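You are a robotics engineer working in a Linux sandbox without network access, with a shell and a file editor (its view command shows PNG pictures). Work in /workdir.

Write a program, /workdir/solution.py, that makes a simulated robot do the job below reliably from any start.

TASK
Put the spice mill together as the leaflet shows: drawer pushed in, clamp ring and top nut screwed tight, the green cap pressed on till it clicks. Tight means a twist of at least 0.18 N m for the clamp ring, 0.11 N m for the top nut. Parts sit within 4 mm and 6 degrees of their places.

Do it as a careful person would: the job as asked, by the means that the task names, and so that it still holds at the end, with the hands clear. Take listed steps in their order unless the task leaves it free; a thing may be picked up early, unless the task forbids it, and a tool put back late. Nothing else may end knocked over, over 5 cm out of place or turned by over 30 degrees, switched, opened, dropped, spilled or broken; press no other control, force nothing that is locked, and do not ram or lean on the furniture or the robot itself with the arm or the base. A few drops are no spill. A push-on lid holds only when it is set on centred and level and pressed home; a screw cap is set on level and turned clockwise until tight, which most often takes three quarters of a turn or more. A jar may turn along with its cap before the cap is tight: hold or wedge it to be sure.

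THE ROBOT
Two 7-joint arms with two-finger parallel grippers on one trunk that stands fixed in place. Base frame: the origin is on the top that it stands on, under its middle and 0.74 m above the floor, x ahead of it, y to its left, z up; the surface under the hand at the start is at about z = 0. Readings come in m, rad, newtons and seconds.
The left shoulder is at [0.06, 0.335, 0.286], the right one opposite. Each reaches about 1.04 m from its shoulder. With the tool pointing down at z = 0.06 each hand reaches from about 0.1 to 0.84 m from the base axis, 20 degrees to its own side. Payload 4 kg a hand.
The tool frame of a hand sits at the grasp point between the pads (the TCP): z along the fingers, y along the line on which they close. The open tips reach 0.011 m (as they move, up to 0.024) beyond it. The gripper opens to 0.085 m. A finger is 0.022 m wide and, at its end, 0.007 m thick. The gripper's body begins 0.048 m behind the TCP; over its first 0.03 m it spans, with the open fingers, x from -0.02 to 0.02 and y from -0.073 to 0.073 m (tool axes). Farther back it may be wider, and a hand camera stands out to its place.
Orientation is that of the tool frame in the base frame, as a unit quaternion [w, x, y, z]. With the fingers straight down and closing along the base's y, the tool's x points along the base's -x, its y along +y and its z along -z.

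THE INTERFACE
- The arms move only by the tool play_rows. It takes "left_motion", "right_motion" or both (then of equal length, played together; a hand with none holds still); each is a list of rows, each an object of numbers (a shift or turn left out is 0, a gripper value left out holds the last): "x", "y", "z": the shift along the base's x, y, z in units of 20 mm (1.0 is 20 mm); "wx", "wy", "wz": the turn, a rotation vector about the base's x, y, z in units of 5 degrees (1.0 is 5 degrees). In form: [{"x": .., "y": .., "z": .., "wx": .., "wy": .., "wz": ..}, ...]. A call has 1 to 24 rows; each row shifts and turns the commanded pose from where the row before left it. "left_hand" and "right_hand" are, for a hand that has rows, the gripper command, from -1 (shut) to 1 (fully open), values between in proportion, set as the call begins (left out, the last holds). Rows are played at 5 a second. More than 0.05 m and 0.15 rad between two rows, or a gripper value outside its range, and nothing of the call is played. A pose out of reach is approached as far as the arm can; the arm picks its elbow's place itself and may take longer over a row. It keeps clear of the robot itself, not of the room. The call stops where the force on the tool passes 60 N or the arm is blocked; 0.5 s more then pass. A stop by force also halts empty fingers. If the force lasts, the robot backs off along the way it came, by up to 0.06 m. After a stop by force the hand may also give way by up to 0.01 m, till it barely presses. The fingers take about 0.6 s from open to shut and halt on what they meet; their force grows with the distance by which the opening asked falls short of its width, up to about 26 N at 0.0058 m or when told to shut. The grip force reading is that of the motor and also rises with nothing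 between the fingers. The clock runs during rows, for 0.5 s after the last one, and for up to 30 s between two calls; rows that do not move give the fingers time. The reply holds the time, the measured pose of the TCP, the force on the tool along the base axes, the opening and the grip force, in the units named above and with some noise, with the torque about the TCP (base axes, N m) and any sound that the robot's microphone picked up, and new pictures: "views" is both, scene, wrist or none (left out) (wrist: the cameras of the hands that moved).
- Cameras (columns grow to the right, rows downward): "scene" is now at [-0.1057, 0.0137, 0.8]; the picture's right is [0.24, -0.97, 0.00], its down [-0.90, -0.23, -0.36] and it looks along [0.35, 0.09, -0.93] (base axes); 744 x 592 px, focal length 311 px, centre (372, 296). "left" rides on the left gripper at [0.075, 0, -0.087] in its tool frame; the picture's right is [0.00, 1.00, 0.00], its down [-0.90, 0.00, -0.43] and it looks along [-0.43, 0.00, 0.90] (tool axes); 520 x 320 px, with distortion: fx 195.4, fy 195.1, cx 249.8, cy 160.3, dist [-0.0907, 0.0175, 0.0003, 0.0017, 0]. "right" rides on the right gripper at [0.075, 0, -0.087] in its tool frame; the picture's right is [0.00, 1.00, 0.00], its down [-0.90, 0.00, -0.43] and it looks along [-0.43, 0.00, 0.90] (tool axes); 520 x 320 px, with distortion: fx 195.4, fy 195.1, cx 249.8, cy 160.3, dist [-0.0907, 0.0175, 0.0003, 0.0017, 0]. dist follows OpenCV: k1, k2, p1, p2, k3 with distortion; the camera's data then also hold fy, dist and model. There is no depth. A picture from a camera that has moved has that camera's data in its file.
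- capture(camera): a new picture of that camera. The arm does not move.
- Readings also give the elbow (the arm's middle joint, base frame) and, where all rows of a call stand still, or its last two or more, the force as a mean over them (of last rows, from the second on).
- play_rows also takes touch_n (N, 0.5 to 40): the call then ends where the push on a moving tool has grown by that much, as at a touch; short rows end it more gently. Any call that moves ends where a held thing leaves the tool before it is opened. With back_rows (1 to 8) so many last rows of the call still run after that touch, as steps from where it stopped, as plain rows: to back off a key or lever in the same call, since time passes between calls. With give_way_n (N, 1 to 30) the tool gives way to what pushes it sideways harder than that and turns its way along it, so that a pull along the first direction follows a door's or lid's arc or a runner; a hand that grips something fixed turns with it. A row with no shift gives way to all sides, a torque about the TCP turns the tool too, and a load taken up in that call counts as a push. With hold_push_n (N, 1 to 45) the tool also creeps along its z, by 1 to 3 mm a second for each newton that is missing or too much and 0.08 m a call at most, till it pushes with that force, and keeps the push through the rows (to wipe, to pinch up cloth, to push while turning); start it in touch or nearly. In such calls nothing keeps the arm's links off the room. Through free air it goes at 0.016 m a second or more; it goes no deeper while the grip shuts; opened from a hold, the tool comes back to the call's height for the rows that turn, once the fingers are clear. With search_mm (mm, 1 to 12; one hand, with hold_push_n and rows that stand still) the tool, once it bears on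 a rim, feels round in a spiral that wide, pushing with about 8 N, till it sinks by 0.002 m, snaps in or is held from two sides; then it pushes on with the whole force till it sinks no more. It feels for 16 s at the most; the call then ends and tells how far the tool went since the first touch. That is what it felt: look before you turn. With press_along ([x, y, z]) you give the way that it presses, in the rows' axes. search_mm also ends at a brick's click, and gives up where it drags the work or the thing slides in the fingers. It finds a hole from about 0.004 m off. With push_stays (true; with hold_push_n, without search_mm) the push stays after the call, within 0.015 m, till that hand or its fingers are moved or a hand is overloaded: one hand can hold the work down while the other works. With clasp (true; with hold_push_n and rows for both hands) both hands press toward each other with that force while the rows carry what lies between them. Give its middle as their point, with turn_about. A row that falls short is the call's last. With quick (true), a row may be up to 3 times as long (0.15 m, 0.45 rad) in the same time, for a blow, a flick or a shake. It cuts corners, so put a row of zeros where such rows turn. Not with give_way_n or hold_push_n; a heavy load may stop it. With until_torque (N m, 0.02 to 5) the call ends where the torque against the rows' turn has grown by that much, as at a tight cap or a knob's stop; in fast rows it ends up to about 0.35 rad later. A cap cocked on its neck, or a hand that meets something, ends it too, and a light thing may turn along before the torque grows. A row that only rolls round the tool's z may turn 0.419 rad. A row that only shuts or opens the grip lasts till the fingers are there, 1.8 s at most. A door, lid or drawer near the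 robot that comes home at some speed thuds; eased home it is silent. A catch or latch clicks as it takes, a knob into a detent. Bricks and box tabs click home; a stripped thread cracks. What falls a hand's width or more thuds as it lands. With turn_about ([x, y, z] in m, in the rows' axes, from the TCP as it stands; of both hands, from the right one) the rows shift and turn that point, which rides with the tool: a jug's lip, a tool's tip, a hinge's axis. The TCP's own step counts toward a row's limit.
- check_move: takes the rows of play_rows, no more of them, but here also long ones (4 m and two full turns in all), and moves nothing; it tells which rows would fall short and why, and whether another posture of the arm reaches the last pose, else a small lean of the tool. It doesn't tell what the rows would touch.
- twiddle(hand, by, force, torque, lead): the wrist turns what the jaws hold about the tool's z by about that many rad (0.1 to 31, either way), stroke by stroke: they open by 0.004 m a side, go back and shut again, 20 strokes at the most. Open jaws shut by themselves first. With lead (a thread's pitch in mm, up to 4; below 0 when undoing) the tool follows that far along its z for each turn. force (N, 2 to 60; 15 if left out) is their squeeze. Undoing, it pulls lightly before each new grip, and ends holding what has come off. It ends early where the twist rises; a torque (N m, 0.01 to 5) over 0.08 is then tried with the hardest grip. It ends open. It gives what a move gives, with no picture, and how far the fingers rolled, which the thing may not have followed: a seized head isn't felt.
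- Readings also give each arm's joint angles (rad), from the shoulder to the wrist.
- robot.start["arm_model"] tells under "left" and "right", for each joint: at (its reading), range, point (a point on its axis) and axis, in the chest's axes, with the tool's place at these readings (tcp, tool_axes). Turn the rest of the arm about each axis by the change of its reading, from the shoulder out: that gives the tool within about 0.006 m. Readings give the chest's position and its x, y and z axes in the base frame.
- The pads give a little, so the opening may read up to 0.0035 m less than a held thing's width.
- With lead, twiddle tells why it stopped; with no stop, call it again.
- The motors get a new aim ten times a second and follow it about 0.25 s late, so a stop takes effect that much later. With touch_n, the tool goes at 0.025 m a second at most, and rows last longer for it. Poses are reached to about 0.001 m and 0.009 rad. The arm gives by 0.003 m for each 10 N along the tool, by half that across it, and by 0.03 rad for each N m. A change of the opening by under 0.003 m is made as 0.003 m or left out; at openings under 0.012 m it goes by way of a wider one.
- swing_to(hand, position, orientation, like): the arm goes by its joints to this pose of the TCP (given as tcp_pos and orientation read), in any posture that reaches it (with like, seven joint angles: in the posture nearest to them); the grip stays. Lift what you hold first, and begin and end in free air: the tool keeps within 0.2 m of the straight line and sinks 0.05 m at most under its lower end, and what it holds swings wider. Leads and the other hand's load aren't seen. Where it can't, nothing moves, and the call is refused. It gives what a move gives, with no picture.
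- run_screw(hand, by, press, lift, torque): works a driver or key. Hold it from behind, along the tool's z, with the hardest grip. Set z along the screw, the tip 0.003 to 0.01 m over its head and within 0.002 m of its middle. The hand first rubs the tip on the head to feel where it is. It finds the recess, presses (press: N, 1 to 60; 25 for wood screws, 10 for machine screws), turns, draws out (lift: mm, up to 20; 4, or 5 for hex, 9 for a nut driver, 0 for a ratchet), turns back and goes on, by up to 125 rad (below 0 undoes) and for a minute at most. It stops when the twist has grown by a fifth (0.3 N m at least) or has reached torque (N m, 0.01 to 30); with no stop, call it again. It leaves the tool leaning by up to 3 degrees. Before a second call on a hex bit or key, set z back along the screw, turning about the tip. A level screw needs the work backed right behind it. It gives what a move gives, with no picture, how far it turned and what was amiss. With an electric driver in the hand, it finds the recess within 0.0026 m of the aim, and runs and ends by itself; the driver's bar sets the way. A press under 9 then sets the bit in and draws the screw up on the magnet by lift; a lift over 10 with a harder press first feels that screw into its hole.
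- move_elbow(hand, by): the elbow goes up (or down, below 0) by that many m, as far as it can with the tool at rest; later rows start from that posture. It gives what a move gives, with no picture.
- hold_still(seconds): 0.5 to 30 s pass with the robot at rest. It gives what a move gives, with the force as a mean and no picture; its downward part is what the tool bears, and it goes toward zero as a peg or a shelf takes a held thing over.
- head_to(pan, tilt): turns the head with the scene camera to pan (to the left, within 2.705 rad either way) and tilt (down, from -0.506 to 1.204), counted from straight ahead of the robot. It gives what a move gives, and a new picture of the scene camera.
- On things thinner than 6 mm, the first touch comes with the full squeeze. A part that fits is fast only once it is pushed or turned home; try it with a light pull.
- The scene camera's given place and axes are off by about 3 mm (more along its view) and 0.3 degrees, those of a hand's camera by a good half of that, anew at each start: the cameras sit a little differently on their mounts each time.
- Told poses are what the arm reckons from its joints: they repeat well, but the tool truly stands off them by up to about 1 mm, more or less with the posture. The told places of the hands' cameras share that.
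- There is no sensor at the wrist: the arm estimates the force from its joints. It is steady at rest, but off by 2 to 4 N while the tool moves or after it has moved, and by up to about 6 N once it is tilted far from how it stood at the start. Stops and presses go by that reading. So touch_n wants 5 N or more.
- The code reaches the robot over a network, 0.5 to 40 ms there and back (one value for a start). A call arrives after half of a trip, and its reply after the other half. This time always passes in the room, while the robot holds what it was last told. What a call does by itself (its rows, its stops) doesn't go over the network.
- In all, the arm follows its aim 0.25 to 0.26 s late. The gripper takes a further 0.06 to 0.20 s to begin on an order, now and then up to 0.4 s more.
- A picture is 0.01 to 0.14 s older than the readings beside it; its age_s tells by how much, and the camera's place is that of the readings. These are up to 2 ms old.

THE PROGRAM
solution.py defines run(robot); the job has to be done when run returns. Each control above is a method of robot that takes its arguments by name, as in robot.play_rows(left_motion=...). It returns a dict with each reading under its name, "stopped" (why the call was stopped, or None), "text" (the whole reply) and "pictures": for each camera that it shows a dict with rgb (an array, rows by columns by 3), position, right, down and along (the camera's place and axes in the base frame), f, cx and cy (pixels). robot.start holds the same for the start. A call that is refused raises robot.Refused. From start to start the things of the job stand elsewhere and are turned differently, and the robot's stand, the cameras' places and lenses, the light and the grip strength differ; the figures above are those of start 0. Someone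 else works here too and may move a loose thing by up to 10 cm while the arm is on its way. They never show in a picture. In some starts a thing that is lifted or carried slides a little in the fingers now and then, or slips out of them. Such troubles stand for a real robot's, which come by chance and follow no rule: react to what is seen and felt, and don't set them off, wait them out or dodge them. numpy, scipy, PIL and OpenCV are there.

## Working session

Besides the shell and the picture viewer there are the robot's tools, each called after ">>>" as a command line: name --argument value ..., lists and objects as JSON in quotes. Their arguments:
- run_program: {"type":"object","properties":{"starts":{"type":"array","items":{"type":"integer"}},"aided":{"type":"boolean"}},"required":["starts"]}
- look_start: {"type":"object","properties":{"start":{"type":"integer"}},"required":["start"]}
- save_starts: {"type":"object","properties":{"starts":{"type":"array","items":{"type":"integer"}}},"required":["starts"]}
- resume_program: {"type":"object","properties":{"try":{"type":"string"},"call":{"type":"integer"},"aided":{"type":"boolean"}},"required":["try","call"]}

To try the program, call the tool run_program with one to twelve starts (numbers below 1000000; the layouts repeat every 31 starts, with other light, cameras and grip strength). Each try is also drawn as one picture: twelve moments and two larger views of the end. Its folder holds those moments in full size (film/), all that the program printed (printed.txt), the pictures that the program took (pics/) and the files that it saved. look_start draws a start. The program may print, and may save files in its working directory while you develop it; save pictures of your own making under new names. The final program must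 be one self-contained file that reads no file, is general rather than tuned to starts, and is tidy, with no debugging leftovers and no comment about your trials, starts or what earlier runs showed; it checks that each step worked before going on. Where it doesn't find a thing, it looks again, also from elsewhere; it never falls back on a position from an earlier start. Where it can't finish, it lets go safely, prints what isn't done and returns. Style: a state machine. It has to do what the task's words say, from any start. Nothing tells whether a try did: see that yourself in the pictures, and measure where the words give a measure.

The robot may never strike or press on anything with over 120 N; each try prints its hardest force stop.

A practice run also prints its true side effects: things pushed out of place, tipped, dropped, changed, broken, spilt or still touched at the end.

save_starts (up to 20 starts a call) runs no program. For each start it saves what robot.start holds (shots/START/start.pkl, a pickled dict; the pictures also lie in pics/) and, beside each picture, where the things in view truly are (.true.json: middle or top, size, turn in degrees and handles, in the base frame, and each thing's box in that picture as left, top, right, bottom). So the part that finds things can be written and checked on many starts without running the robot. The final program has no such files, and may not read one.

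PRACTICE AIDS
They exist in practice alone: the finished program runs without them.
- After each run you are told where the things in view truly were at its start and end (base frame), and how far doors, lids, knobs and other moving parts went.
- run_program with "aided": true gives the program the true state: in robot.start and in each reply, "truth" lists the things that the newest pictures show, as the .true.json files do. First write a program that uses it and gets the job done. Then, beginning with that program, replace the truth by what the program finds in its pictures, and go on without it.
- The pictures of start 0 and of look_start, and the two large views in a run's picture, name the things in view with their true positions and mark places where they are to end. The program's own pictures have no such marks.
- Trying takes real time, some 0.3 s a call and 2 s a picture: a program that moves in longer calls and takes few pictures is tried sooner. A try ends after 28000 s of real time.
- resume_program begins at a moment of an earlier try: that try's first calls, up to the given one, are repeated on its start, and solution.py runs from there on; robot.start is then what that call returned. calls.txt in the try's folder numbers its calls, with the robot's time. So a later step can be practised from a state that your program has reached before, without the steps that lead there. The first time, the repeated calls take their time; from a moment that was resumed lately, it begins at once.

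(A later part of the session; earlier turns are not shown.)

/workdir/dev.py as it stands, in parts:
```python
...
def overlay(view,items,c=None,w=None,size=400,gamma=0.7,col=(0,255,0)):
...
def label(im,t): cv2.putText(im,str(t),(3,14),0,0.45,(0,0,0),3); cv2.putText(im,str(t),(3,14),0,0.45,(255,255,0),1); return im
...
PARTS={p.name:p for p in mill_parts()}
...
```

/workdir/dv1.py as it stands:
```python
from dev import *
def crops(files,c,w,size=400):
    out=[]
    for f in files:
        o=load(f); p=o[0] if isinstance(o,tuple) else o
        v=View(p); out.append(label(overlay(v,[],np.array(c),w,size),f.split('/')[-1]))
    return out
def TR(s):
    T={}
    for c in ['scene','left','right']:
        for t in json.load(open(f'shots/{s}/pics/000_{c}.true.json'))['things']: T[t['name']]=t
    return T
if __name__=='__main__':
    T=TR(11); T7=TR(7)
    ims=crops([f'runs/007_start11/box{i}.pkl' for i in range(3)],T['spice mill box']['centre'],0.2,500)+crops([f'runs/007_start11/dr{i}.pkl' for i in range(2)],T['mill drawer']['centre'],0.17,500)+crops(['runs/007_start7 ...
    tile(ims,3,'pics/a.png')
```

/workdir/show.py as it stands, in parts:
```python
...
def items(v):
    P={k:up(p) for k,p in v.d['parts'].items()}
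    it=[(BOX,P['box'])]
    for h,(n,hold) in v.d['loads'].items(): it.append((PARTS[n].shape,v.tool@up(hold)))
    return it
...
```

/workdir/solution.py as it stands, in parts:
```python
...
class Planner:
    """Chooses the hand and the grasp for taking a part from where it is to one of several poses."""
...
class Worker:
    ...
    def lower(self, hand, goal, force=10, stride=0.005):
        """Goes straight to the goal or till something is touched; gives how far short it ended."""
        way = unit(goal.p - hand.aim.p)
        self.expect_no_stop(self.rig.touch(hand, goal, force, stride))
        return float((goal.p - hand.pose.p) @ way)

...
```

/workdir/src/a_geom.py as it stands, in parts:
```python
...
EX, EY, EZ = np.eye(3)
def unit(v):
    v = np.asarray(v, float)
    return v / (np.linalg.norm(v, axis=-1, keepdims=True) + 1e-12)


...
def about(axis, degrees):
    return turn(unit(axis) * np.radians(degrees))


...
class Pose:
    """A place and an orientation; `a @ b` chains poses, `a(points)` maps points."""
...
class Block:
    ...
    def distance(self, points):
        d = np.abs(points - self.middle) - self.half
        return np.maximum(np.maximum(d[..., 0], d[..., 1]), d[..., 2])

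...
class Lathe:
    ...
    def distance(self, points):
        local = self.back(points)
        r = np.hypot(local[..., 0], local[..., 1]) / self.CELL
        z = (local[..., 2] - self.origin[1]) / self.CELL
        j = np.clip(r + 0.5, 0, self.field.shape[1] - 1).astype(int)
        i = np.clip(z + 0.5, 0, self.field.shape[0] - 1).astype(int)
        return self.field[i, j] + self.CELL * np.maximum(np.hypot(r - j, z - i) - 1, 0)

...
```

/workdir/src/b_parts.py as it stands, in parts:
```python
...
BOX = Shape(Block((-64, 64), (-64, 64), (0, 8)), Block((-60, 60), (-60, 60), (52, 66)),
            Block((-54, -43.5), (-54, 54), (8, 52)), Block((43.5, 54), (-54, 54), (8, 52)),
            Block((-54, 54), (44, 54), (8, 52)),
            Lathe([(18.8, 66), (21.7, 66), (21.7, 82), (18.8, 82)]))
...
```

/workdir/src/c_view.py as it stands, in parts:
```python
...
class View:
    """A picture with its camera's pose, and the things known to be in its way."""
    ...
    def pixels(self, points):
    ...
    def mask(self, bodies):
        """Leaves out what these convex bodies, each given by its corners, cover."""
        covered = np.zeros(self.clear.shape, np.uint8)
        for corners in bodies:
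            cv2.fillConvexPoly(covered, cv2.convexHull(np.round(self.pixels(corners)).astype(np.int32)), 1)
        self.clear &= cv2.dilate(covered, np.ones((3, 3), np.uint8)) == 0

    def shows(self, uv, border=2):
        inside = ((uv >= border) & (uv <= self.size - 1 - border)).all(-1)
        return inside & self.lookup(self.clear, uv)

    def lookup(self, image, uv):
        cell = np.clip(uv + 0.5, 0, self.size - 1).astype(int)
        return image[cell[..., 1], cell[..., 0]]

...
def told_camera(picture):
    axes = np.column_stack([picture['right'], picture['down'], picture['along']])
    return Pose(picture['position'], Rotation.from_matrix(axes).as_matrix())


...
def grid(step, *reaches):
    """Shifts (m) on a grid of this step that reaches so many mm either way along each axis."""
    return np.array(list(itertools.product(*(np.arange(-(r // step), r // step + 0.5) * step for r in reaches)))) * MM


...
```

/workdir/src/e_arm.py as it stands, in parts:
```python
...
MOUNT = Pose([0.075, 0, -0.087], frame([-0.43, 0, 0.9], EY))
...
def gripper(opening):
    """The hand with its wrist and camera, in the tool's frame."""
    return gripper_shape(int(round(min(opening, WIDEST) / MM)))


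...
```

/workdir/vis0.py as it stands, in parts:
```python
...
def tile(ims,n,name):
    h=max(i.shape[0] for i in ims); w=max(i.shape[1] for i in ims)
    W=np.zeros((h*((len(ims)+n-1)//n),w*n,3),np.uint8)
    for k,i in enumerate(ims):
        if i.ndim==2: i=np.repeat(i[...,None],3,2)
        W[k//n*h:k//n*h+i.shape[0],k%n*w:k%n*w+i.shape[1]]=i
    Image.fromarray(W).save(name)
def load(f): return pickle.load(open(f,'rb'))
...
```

>>> resume_program --try "026_start10" --call 249 --aided true

```text
start 10: the program ran to its end; ended at 742 s after 44 calls; force stops 0; side effects: none; picture: runs/027_start10/film.png
truly, at the start (base frame, m): spice mill box middle [0.311, 0.1, 0.053], turned 92.0 degrees; mill drawer middle [0.375, 0.387, 0.032], turned 22.0 degrees; burr ring middle [0.22, 0.309, 0.023], turned 34.0 degrees; mill spindle middle [0.39, 0.22, 0.078], turned -90.0 degrees; mill hopper middle [0.459, -0.171, 0.035], turned -78.0 degrees; hopper lid middle [0.365, -0.298, 0.024], turned -90.0 degrees; thrust washer middle [0.446, 0.282, 0.016], turned 127.0 degrees; mill crank middle [0.256, -0.201, 0.035], turned 175.0 degrees; lock collar middle [0.34, 0.29, 0.016], turned -90.0 degrees; crank knob middle [0.15, -0.108, 0.013], turned 73.0 degrees; clamp ring middle [0.165, 0.183, 0.008], turned 162.0 degrees; top nut middle [0.288, -0.148, 0.021], turned -17.0 degrees; knob cap middle [0.245, -0.313, 0.019], turned -169.0 degrees; spice mill leaflet middle [0.58, 0.26, 0.133], turned -90.0 degrees; white work board middle [0.34, 0.07, 0.012], turned -90.0 degrees
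truly, at the end (base frame, m): spice mill box middle [0.311, 0.01, 0.053], turned -90.0 degrees; mill drawer middle [0.291, 0.011, 0.042], turned -90.0 degrees; mill hopper middle [0.312, 0.011, 0.121], turned 32.0 degrees; hopper lid middle [0.311, 0.012, 0.15], turned -29.0 degrees; thrust washer middle [0.311, 0.012, 0.166], turned 120.0 degrees; mill crank middle [0.311, 0.045, 0.193], turned 91.0 degrees; crank knob middle [0.311, 0.075, 0.195], turned -165.0 degrees; top nut middle [0.311, 0.013, 0.199], turned -39.0 degrees; knob cap middle [0.311, 0.075, 0.214], turned -135.0 degrees; white work board middle [0.34, 0.07, 0.012], turned -90.0 degrees; yellow t-shirt middle [0.31, -0.497, 0.032], its own corners (two of the hem, then the upper outer ends) [[0.315, -0.576, 0.001], [0.306, -0.504, 0.001], [0.409, -0.448, 0.001], [0.234, -0.552, 0.001]], the middle of its top edge [0.333, -0.413, 0.005], 20% lying open; spice mill leaflet middle [0.58, 0.26, 0.133], turned -90.0 degrees
 284 t 728.1
press 8 t 730.0 p [311.4  72.9 239.7] err [ 0.7  0.1 -0. ] F [ 0.1 -1.7  2.6] M [0.38 0.21 0.12] op 0.0161 | stopped in row 6 (left hand): the force on the tool changed by as much as was asked; the commanded pose now lies on the row's line, as far along as the tool got
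   T cap (array([310.,  74., 221.]), -135.0, 0, [0.214, 0.227])
   T knob (array([310.,  74., 195.]), -164.0, 1, [0.182, 0.208])
   T crank (array([311.,  44., 193.]), 91.0, 1, [0.17, 0.217])
   T spindle (array([312.,  11., 132.]), -77.0, 0, [0.066, 0.197])
   T lid (array([312.,  12., 150.]), -29.0, 0, [0.138, 0.162])
   T box (array([311.,  10.,  53.]), -90.0, 0, [0.012, 0.094])
press 12 t 733.9 p [310.9  73.3 233.5] err [ 0.2  0.5 -0. ] F [ 1.3 -2.2  2.9] M [ 0.24  0.37 -0.04] op 0.0161 | heard: snap | stopped in row 13 (left hand): the force on the tool changed by as much as was asked; the commanded pose now lies on the row's line, as far along as the tool got
   T cap (array([311.,  73., 215.]), -135.0, 0, [0.209, 0.222])
   T knob (array([311.,  73., 195.]), -164.0, 0, [0.182, 0.209])
   T crank (array([311.,  43., 194.]), 91.0, 0, [0.17, 0.217])
   T spindle (array([312.,  11., 132.]), -77.0, 0, [0.066, 0.197])
   T lid (array([312.,  11., 150.]), -29.0, 0, [0.138, 0.162])
   T box (array([311.,  10.,  53.]), -90.0, 0, [0.012, 0.094])
press 18 t 738.0 p [311.8  73.6 231.8] err [ 1.1  0.8 -0. ] F [0.8 0.  4. ] M [ 0.25  0.29 -0.11] op 0.0161 | stopped in row 13 (left hand): the force on the tool changed by as much as was asked; the commanded pose now lies on the row's line, as far along as the tool got
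   T cap (array([311.,  74., 215.]), -135.0, 1, [0.208, 0.222])
   T knob (array([311.,  74., 195.]), -165.0, 1, [0.182, 0.208])
   T crank (array([311.,  43., 193.]), 91.0, 1, [0.17, 0.217])
   T spindle (array([312.,  11., 132.]), -77.0, 0, [0.066, 0.197])
   T lid (array([312.,  12., 150.]), -29.0, 0, [0.138, 0.162])
   T box (array([311.,  10.,  53.]), -90.0, 0, [0.012, 0.094])
   T cap (array([311.,  75., 214.]), -135.0, 1, [0.207, 0.221])
   T knob (array([311.,  75., 195.]), -165.0, 1, [0.181, 0.208])
   T crank (array([311.,  45., 193.]), 91.0, 1, [0.169, 0.217])
   T spindle (array([312.,  11., 132.]), -77.0, 0, [0.066, 0.197])
   T lid (array([311.,  12., 150.]), -29.0, 0, [0.138, 0.162])
   T hopper (array([312.,  11., 121.]), 32.0, 0, [0.098, 0.144])
   T box (array([311.,  10.,  53.]), -90.0, 0, [0.012, 0.094])
MARK cap_done call 293 t 741.8
178.87084364891052
```

```bash
cd /workdir; cut -c1-210 runs/027_start10/printed.txt | head -40
```

```text
knob left seen [-0.87  0.06  0.  ] 0.69 open 0.04 pitch 0
taken t 688.5 p [ 148.9 -107.8   67.6] err [-0.2  0.1  0.5] F [ 2.  -1.5  3. ] M [ 0.12  0.3  -0.01] op 0.026 | 
MARK knob_over call 262 t 692.7
knob_over box [ 0.76 -0.81  0.11] 0.31 0.71 73
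  fit lid [310.73  10.67 138.42] [ 0. -0.  0.] 0.59 137
   T lid (array([311.,  12., 150.]), -30.0, 0, [0.138, 0.162])
  crank [309.32  12.71 170.04] 89.6 0.0 0.54 180 pin [309.79  74.72 215.53]
   T crank (array([311.,  44., 193.]), 91.0, 1, [0.169, 0.217])
knob in hand [-0.18  0.09  0.04] [ 0. -0.  0.] 0.72 59
   T knob (array([287.,  97., 259.]), -165.0, 0, [0.246, 0.272])
    err [ 1.25 -0.07]
knob in [ 0.75 -0.7  -1.66] F [-1.4 -0.1  3.1]
   T knob (array([311.,  75., 195.]), -164.0, 0, [0.182, 0.208])
   T spindle (array([312.,  11., 132.]), -77.0, 0, [0.066, 0.197])
   T knob (array([311.,  75., 194.]), -165.0, 2, [0.181, 0.208])
   T crank (array([311.,  45., 193.]), 91.0, 2, [0.169, 0.217])
MARK knob_done call 271 t 707.1
cap left seen [-1.17 -0.71  0.  ] 0.47 open 0.03 pitch 0
taken t 718.2 p [ 243.9 -313.5   73.3] err [0.1 0.2 0.3] F [-1.5 -0.9  2.7] M [-0.02 -0.17  0.01] op 0.0161 | 
MARK cap_over call 279 t 721.9
cap_over box [ 0.01 -0.05  0.03] 0.13 0.72 68
  fit lid [311.28  10.49 138.41] [0. 0. 0.] 0.54 137
   T lid (array([312.,  12., 150.]), -30.0, 0, [0.138, 0.162])
  crank [309.58  11.68 170.06] 89.7 0.0 0.57 98 pin [309.9   73.68 215.57]
   T crank (array([311.,  45., 193.]), 91.0, 2, [0.169, 0.217])
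cap in hand [-1.14  0.01  0.  ] [ 0. -0. -0.] 0.39 37
   T cap (array([285., 100., 253.]), -135.0, 0, [0.247, 0.26])
    err [-0.15 -0.08]
cap in [ 0.28 -0.65 -7.83] F [ 0.5 -2.7  1.7]
   T cap (array([310.,  74., 222.]), -135.0, 0, [0.215, 0.228])
   T spindle (array([312.,  11., 132.]), -77.0, 0, [0.066, 0.197])
MARK cap_on call 284 t 728.1
press 8 t 730.0 p [311.4  72.9 239.7] err [ 0.7  0.1 -0. ] F [ 0.1 -1.7  2.6] M [0.38 0.21 0.12] op 0.0161 | stopped in row 6 (left hand): the force on the tool changed by as much as was asked; the commanded po
   T cap (array([310.,  74., 221.]), -135.0, 0, [0.214, 0.227])
   T knob (array([310.,  74., 195.]), -164.0, 1, [0.182, 0.208])
   T crank (array([311.,  44., 193.]), 91.0, 1, [0.17, 0.217])
   T spindle (array([312.,  11., 132.]), -77.0, 0, [0.066, 0.197])
   T lid (array([312.,  12., 150.]), -29.0, 0, [0.138, 0.162])
   T box (array([311.,  10.,  53.]), -90.0, 0, [0.012, 0.094])
press 12 t 733.9 p [310.9  73.3 233.5] err [ 0.2  0.5 -0. ] F [ 1.3 -2.2  2.9] M [ 0.24  0.37 -0.04] op 0.0161 | heard: snap | stopped in row 13 (left hand): the force on the tool changed by as much as was aske
```

```bash
cd /workdir
cat runs/008_start0/solution.py | tail -30; cat > t.py <<'E'
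from dv1 import *
for s in range(16):
    T=TR(s); print(s,T['white work board']['centre'][:2],[(k.split()[-1],t['tilt'],t['centre']) for k,t in T.items() if t['tilt']], [k for k in ('knob cap','crank knob','top nut','lock collar','thrust washer','clamp ring','burr ring') if k not in T])
ims=[]
for n in ['sv0left','sv1left','sv2left','sv3left','sv0right','sv1right','sv2right','sv3right']:
    o=load(f'runs/008_start5/{n}.pkl'); p=o[0] if isinstance(o,tuple) else o; ims.append(label(p['rgb'].copy(),n+str(np.round(p['position'],2))))
o=load('runs/008_start5/scene.pkl'); p=o[0] if isinstance(o,tuple) else o; ims.append(cv2.resize(p['rgb'],(402,320)))
tile(ims,3,'pics/t.png')
E
python3 t.py
```

```text
    save(name, (o['pictures'][cam], {k: v for k, v in {**rig.reply, **o}.items() if k not in ('pictures', 'arm_model')}))
    return o
def tell(rig, h, tag=''):
    print(tag, 't', rig.reply['time'], 'p', np.round(h.pose.p * 1e3, 1), 'err', np.round((h.pose.p - h.aim.p) * 1e3, 1), 'F', h.force, 'M', h.moment, 'op', h.opening, 'stop', rig.reply['stopped'])
def truth(o): return {t['name']: t for t in o['truth']}
def run(robot):
    t0=time.time(); rig=Rig(robot); T=truth(robot.start); L,R=rig.hands
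    def tool(h,y,z=0.19,x=0.32): return Pose([x,y,z],frame(-EZ,-h.side*EY))
    park={h:Pose(h.shoulder*[1,1,0]+0.36*heading(h.side*70)+0.33*EZ,frame(-EZ,heading(0))) for h in rig.hands}
    rig.play({h:h.across(h.aim,park[h]) for h in rig.hands}); snap(rig,'scene','scene')
    for h in rig.hands: print(h.joints,h.roll(h.pose),h.elbow)
    yc=T['white work board']['centre'][1]
    ys=yc+np.linspace(0.45,-0.45,8)
    for k in range(4):
        goal={L:Pose([0.32,ys[k],0.19],frame(-EZ,-EY)),R:Pose([0.32,ys[k+4],0.19],frame(-EZ,EY))}
        goal[L]=goal[L].shifted(0.04*EY); goal[R]=goal[R].shifted(-0.04*EY)
        rig.play({h:h.across(h.aim,goal[h]) for h in rig.hands})
        for h in rig.hands:
            snap(rig,h.name,f'sv{k}{h.name}')
            if k in(0,3): print(np.round(h.joints,2),round(h.roll(h.pose)),round(h.strain(h.pose),2),rig.reply['stopped'])
    if T['spice mill box']['tilt']==0 and T['spice mill box']['centre'][0]>0.3:
        rig.play({h:h.across(h.aim,park[h]) for h in rig.hands})
        for h,n in((L,'spice mill box'),(R,'spice mill box')):
            c=np.array(T[n]['centre'])*[1,1,0]
            for i,(z,r,g) in enumerate([(0.19,-120,.085),(0.19,-40,.085),(0.19,40,.06),(0.19,120,.04),(0.17,120,.02),(0.17,0,0),(0.17,-120,.085)]):
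                p=c+z*EZ
                rig.play({h:h.across(h.aim,Pose(p,h.unrolled(p,-EZ)@about(EZ,r)))+[]},{h:g}); snap(rig,h.name,f'cal{i}{h.name}')
            rig.play({h:h.across(h.aim,park[h])})
        print(robot.check_move(left_motion=[{'x':-10,'y':-10,'z':-14}]))
    print(time.time()-t0,rig.reply['time'])
0 [0.34, 0.07] [('box', 6, [0.162, 0.051, 0.049]), ('hopper', 18, [0.495, -0.066, 0.031]), ('cap', 180, [0.167, -0.113, 0.007])] []Traceback (most recent call last):
  File "/workdir/t.py", line 3, in <module>
    T=TR(s); print(s,T['white work board']['centre'][:2],[(k.split()[-1],t['tilt'],t['centre']) for k,t in T.items() if t['tilt']], [k for k in ('knob cap','crank knob','top nut','lock collar','thrust washer','clamp ring','burr ring') if k not in T])
                                                                                                                        ~^^^^^^^^
KeyError: 'tilt'
```

View /workdir/pics/t.png

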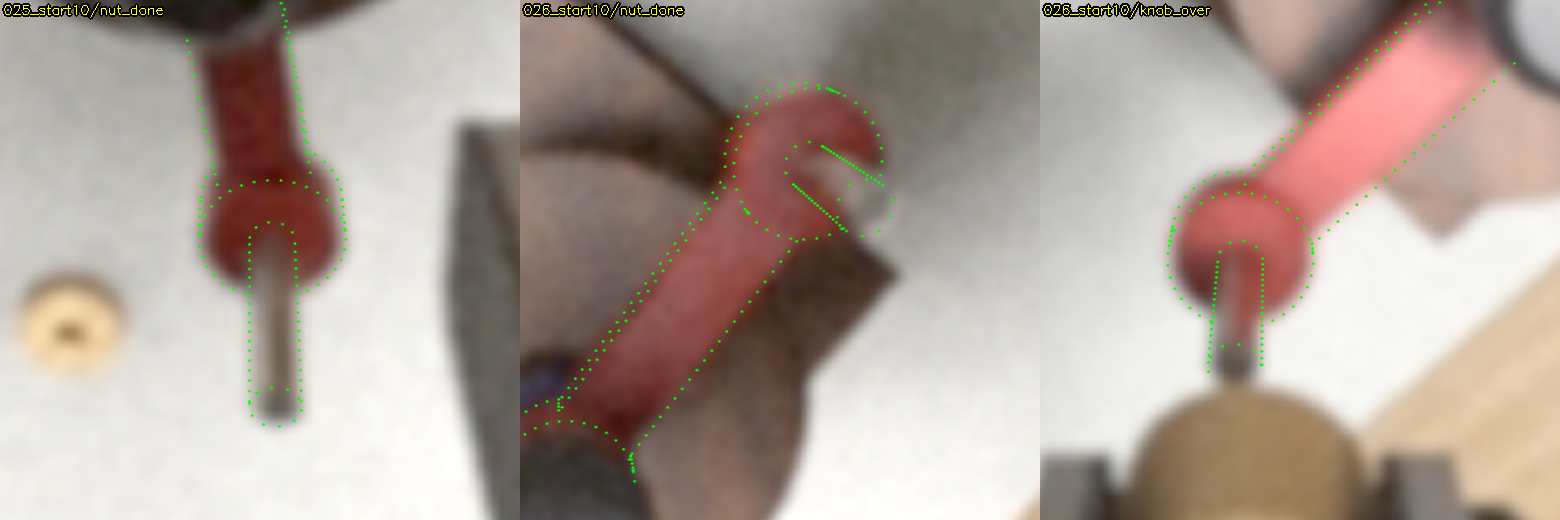

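```bash
cd /workdir; sed -i "s/if t\['tilt'\]\]/if t.get('tilt')]/" t.py; python3 t.py
```

```text
0 [0.34, 0.07] [('box', 6, [0.162, 0.051, 0.049]), ('hopper', 18, [0.495, -0.066, 0.031]), ('cap', 180, [0.167, -0.113, 0.007])] []
1 [0.34, -0.13] [('crank', 10, [0.166, -0.347, 0.03])] ['top nut']
2 [0.29, 0.12] [('hopper', 16, [0.45, -0.11, 0.03]), ('knob', 90, [0.207, -0.331, 0.013]), ('nut', 90, [0.139, -0.272, 0.014])] []
3 [0.34, 0.12] [('hopper', 15, [0.501, -0.048, 0.03])] []
4 [0.34, 0.07] [('ring', 16, [0.181, 0.204, 0.015])] []
5 [0.34, 0.17] [('hopper', 16, [0.5, -0.017, 0.03]), ('knob', 90, [0.218, -0.286, 0.013]), ('nut', 33, [0.188, -0.069, 0.015])] []
6 [0.34, 0.17] [('hopper', 20, [0.493, -0.029, 0.032])] []
7 [0.34, 0.17] [('crank', 10, [0.168, -0.042, 0.03])] []
8 [0.29, 0.07] [] []
9 [0.34, 0.12] [('crank', 12, [0.181, -0.203, 0.031]), ('ring', 14, [0.175, 0.128, 0.014])] []
10 [0.34, 0.07] [] []
11 [0.34, 0.17] [('hopper', 18, [0.496, 0.044, 0.031])] []
12 [0.29, 0.02] [('cap', 90, [0.141, -0.207, 0.008])] ['top nut']
13 [0.34, 0.17] [('box', 8, [0.191, 0.119, 0.052]), ('ring', 29, [0.189, 0.405, 0.018]), ('hopper', 14, [0.505, -0.055, 0.03]), ('cap', 134, [0.163, -0.216, 0.008])] []
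14 [0.34, 0.02] [('box', 7, [0.162, 0.14, 0.049])] []
15 [0.29, 0.12] [('hopper', 22, [0.44, -0.175, 0.033])] []
```

View /workdir/pics/t.png

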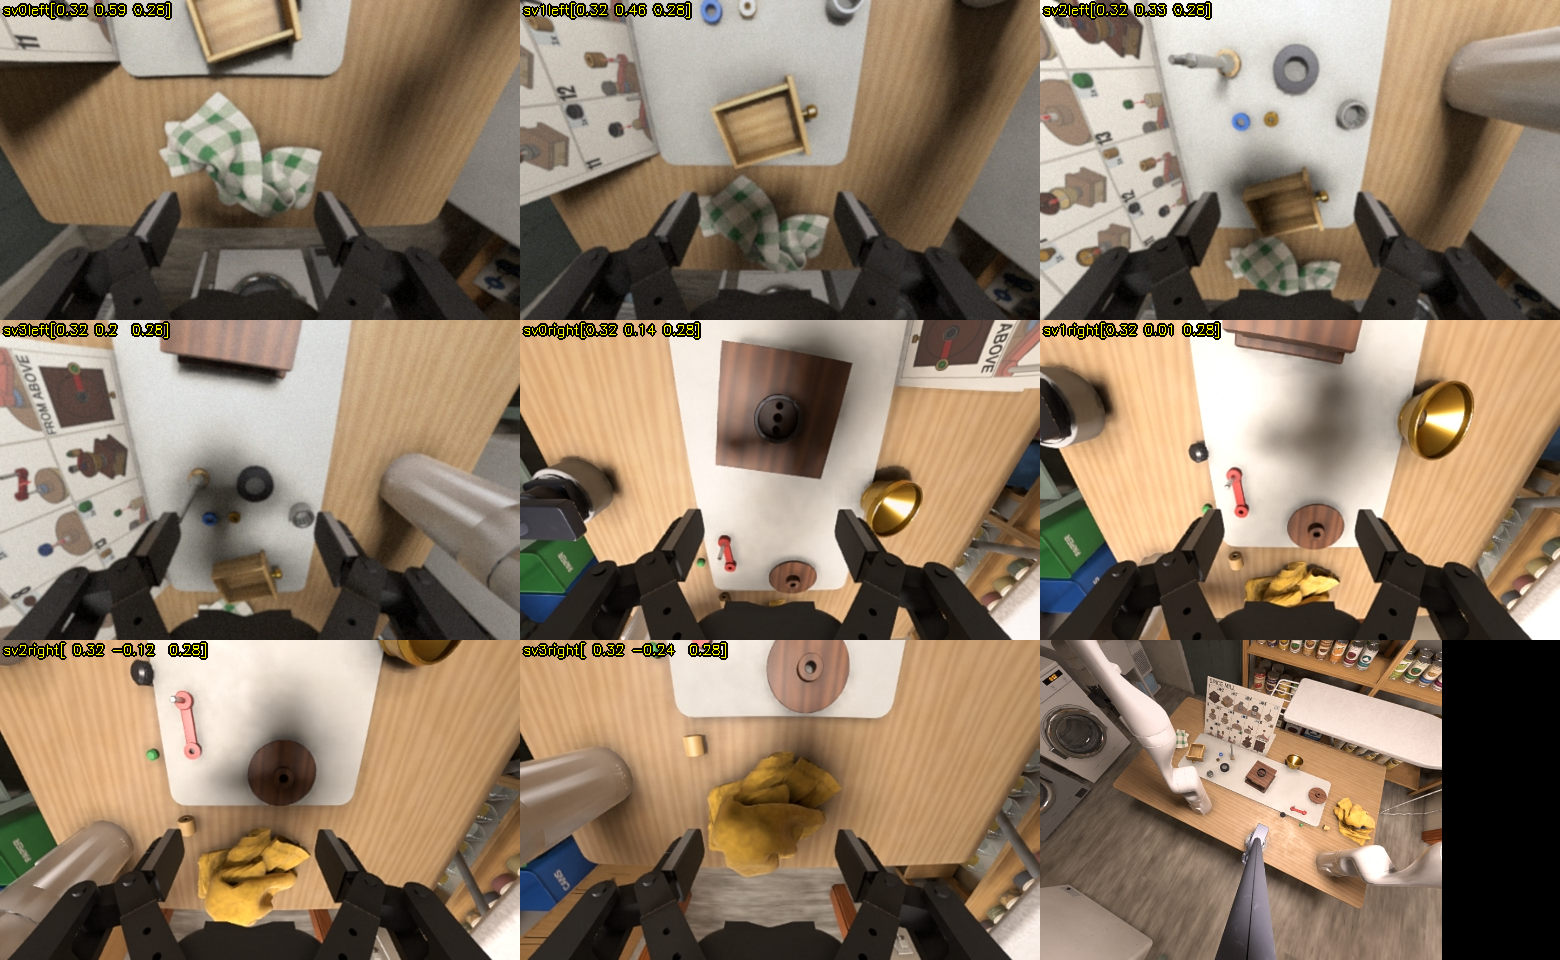

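```bash
cd /workdir; cat > sv.py <<'E'
from dv1 import *
NAMES = {'box': 'spice mill box', 'drawer': 'mill drawer', 'spindle': 'mill spindle', 'hopper': 'mill hopper', 'lid': 'hopper lid', 'crank': 'mill crank', 'knob': 'crank knob', 'cap': 'knob cap'}
def survey8(s):
    vs=[];T=TR(s)
    for h in('left','right'):
        for k in range(4):
            p,o=load(f'runs/008_start{s}/sv{k}{h}.pkl'); v=View(p); v.name=f'{s}{h[0]}{k}'
            tool=Pose(o[h+'_tcp_pos'],told_camera(p).R@MOUNT.R.T); v.tool=tool
            v.mask([tool(b.corners) for b in gripper(.085).solids if b.span[2,1]>-0.065]); vs.append(v)
            for t in o.get('truth') or []: T[t['name']]=t
    p,o=load(f'runs/008_start{s}/scene.pkl'); sc=View(p); sc.name='scene'
    return vs,sc,T
def tpose(t,shape):
    R=about(EZ,t['yaw']); return Pose(np.array(t['centre'])-R@shape.middle,R)
E
cat > t.py <<'E'
from sv import *
import collections
S=collections.defaultdict(list)
for s in (0,1,2,5,7,13):
    vs,sc,T=survey8(s); b=np.array(T['white work board']['centre'])
    W=[]
    for v in vs+[sc]:
        X=b+grid(10,130,400,0); uv=v.pixels(X); ok=v.shows(uv); c=v.lookup(v.rgb,uv[ok]); c=c[c.max(1)<250]; l=c.mean(1); c=c[l>np.percentile(l,50)]; v.white=np.median(c,0); W.append(v.white.round())
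    print(s,np.array(W).astype(int).tolist())
    for v in vs:
        L=np.log((v.rgb+8)/(v.white+8)); F=np.dstack([L[...,0]-L[...,1],L[...,1]-L[...,2],L.mean(2)])
        X=b+grid(10,60,400,0)+[-.22,0,-.012]; uv=v.pixels(X); ok=v.shows(uv); S['table'].append(v.lookup(F,uv[ok])[::10])
        for n,p in PARTS.items():
            t=T.get(NAMES.get(n,n))
            if not t or t['tilt']: continue
            P=tpose(t,p.shape); X=p.shape.low+np.random.rand(4000,3)*(p.shape.high-p.shape.low); X=X[p.shape.distance(X)<-0.0012][:60]
            uv=v.pixels(P(X)); ok=v.shows(uv,5)&(np.linalg.norm(P(X)-v.camera.p,axis=1)<.4)
            if ok.sum()>10: S[n].append(v.lookup(F,uv[ok]))
for n,x in S.items():
    x=np.vstack(x); print(n.ljust(14),len(x),*[np.percentile(x[:,i],(10,30,50,70,90)) for i in range(3)])
E
python3 t.py
```

```text
0 [[228, 222, 202], [239, 233, 213], [232, 228, 209], [232, 226, 206], [220, 213, 195], [219, 211, 193], [231, 223, 205], [215, 174, 148], [236, 229, 210]]
1 [[239, 225, 203], [211, 199, 182], [235, 223, 205], [229, 215, 195], [189, 174, 165], [200, 189, 177], [225, 216, 203], [238, 229, 215], [227, 214, 194]]
2 [[197, 186, 169], [197, 186, 169], [219, 209, 192], [227, 217, 199], [206, 199, 191], [201, 201, 193], [236, 243, 238], [235, 241, 237], [235, 219, 200]]
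5 [[201, 198, 189], [194, 192, 186], [225, 223, 217], [210, 209, 205], [218, 206, 193], [220, 207, 194], [235, 224, 209], [238, 227, 216], [238, 216, 200]]
7 [[228, 219, 200], [218, 211, 195], [225, 220, 205], [214, 206, 188], [214, 202, 184], [217, 204, 184], [234, 226, 208], [237, 233, 218], [231, 228, 211]]
13 [[184, 175, 153], [173, 165, 143], [197, 188, 164], [205, 197, 172], [185, 174, 150], [206, 193, 167], [189, 178, 155], [216, 206, 182], [231, 223, 191]]
table          1410 [0.11 0.16 0.17 0.19 0.23] [0.17 0.21 0.23 0.25 0.29] [-0.85 -0.39 -0.29 -0.2  -0.02]
drawer         1007 [0.11 0.17 0.21 0.23 0.28] [0.22 0.29 0.35 0.39 0.49] [-1.37 -0.96 -0.72 -0.39 -0.12]
burr ring      723 [-0.01  0.01  0.02  0.02  0.04] [-0.02  0.01  0.02  0.03  0.04] [-0.84 -0.62 -0.51 -0.4  -0.2 ]
spindle        699 [0.   0.01 0.02 0.03 0.06] [0.02 0.03 0.04 0.05 0.08] [-0.87 -0.59 -0.44 -0.33 -0.24]
thrust washer  790 [-0.4  -0.34 -0.28 -0.22 -0.11] [-0.51 -0.46 -0.42 -0.37 -0.21] [-1.55 -1.13 -0.47 -0.4  -0.26]
lock collar    867 [0.01 0.15 0.22 0.25 0.3 ] [-0.01  0.27  0.56  0.71  0.84] [-1.46 -1.03 -0.72 -0.49  0.02]
clamp ring     667 [-0.01  0.01  0.02  0.03  0.09] [-0.07 -0.06 -0.04 -0.    0.06] [-1.73 -1.13 -0.86 -0.63 -0.42]
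top nut        600 [0.01 0.02 0.03 0.05 0.09] [-0.04 -0.02 -0.01  0.02  0.07] [-1.55 -1.31 -0.99 -0.7  -0.15]
lid            958 [0.18 0.24 0.27 0.3  0.37] [0.08 0.12 0.16 0.19 0.27] [-1.79 -1.09 -0.69 -0.51 -0.25]
crank          578 [0.22 0.42 0.58 0.73 0.84] [-0.01  0.01  0.03  0.05  0.1 ] [-0.96 -0.67 -0.48 -0.35 -0.15]
knob           660 [-0.06  0.04  0.11  0.18  0.22] [0.08 0.17 0.24 0.3  0.4 ] [-1.11 -0.58 -0.27 -0.01  0.17]
box            327 [0.1  0.15 0.17 0.19 0.3 ] [0.03 0.06 0.07 0.09 0.24] [-1.75 -0.89 -0.53 -0.3  -0.18]
hopper         243 [0.21 0.28 0.35 0.39 0.45] [0.65 0.91 1.09 1.28 1.58] [-1.52 -1.29 -1.08 -0.89 -0.65]
cap            588 [-0.58 -0.49 -0.41 -0.33 -0.07] [0.24 0.31 0.39 0.46 0.51] [-0.81 -0.57 -0.42 -0.29 -0.13]
```

```bash
cd /workdir; cat > t.py <<'E'
from sv import *
ims=[]
for s in (0,1,2,5,7,13):
    vs,sc,T=survey8(s); t=T['spice mill box']; P=tpose(t,BOX); c=P(BOX.middle)
    ok=[v for v in vs if v.shows(v.pixels(c))]
    ok.sort(key=lambda v:-unit(v.camera.p-c)@-P.R[:,1])
    for v in (ok[0],ok[-1],sc):
        d=P.R.T@unit(v.camera.p-c); ims.append(label(overlay(v,[],c,0.19,280),f'{v.name} front {-d[1]:.2f}'))
tile(ims,6,'pics/t.png')
E
python3 t.py
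```

```text
(no output)
```

View /workdir/pics/t.png

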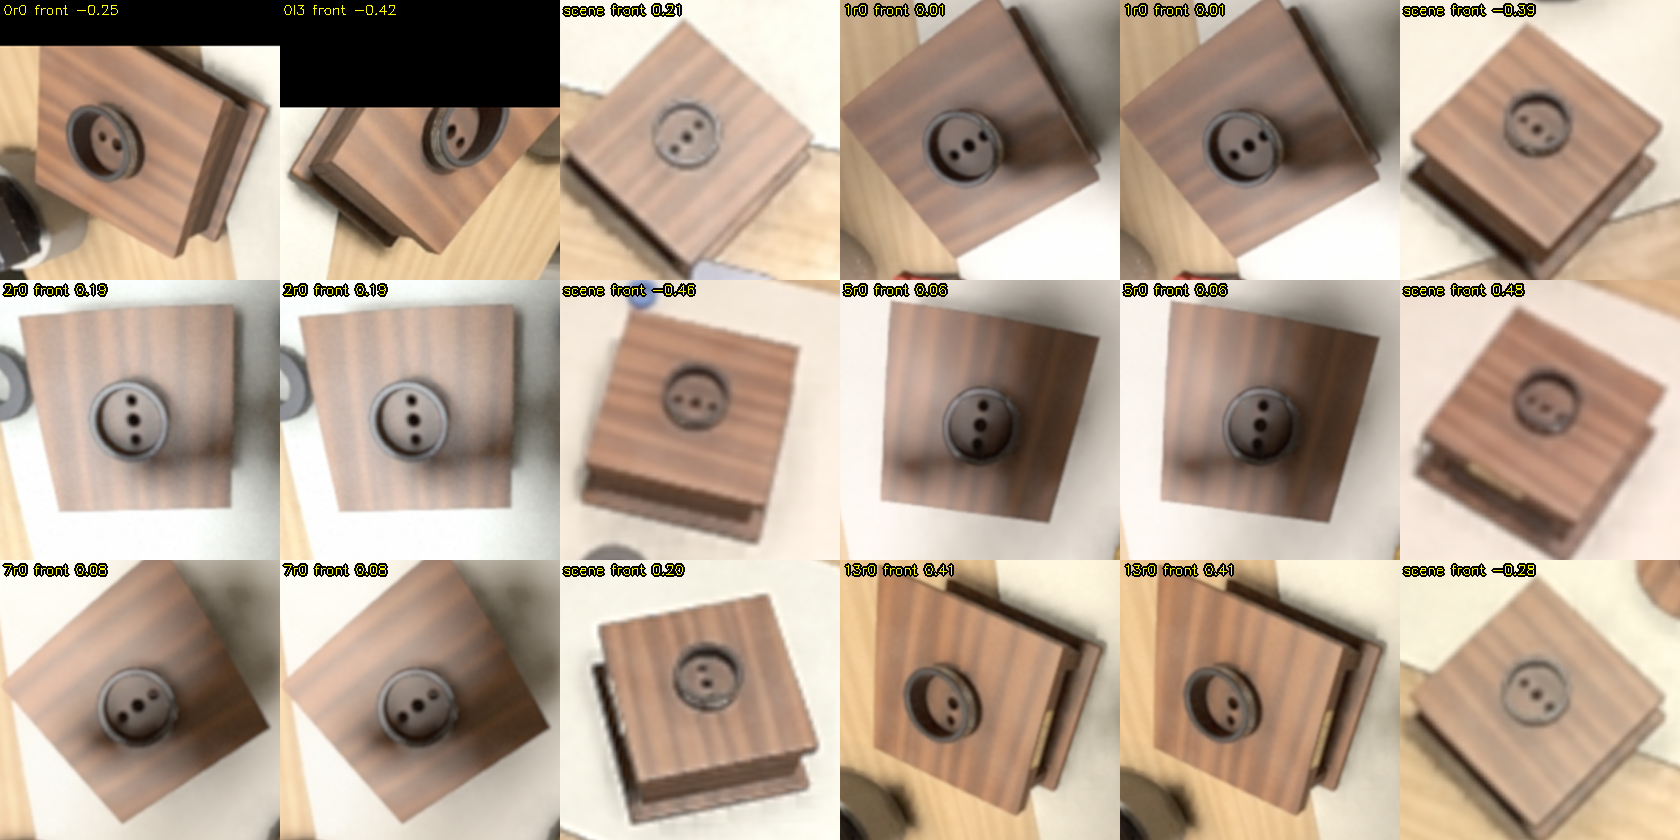

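```bash
cd /workdir; ls; wc -l src/*.py *.py; cat mk
```

```text
dbg.py
dev.py
dv1.py
ex.py
ex1.py
ex2.py
ex3.py
ex4.py
ex5.py
ex6.py
exlib.py
fake.py
fitdim.py
kin0.py
lib0.py
mk
pics
runs
shots
show.py
solution.py
src
start0
sv.py
t.py
tab.py
v1.py
vis0.py
   250 src/a_geom.py
    98 src/b_parts.py
   192 src/c_view.py
   199 src/e_arm.py
   305 src/f_plan.py
   187 src/g_skills.py
    60 dbg.py
    30 dev.py
    16 dv1.py
    10 ex.py
    12 ex1.py
    13 ex2.py
    29 ex3.py
    46 ex4.py
    47 ex5.py
    25 ex6.py
   152 exlib.py
    15 fake.py
    52 fitdim.py
    28 kin0.py
    41 lib0.py
    13 show.py
  1453 solution.py
    14 sv.py
     9 t.py
    10 tab.py
    11 v1.py
    44 vis0.py
  3361 total
#!/bin/sh
cd /workdir; cat src/[a-y]_*.py dbg.py exlib.py ${1:-ex.py} > solution.py; python3 -c "import ast;ast.parse(open('solution.py').read())"
```

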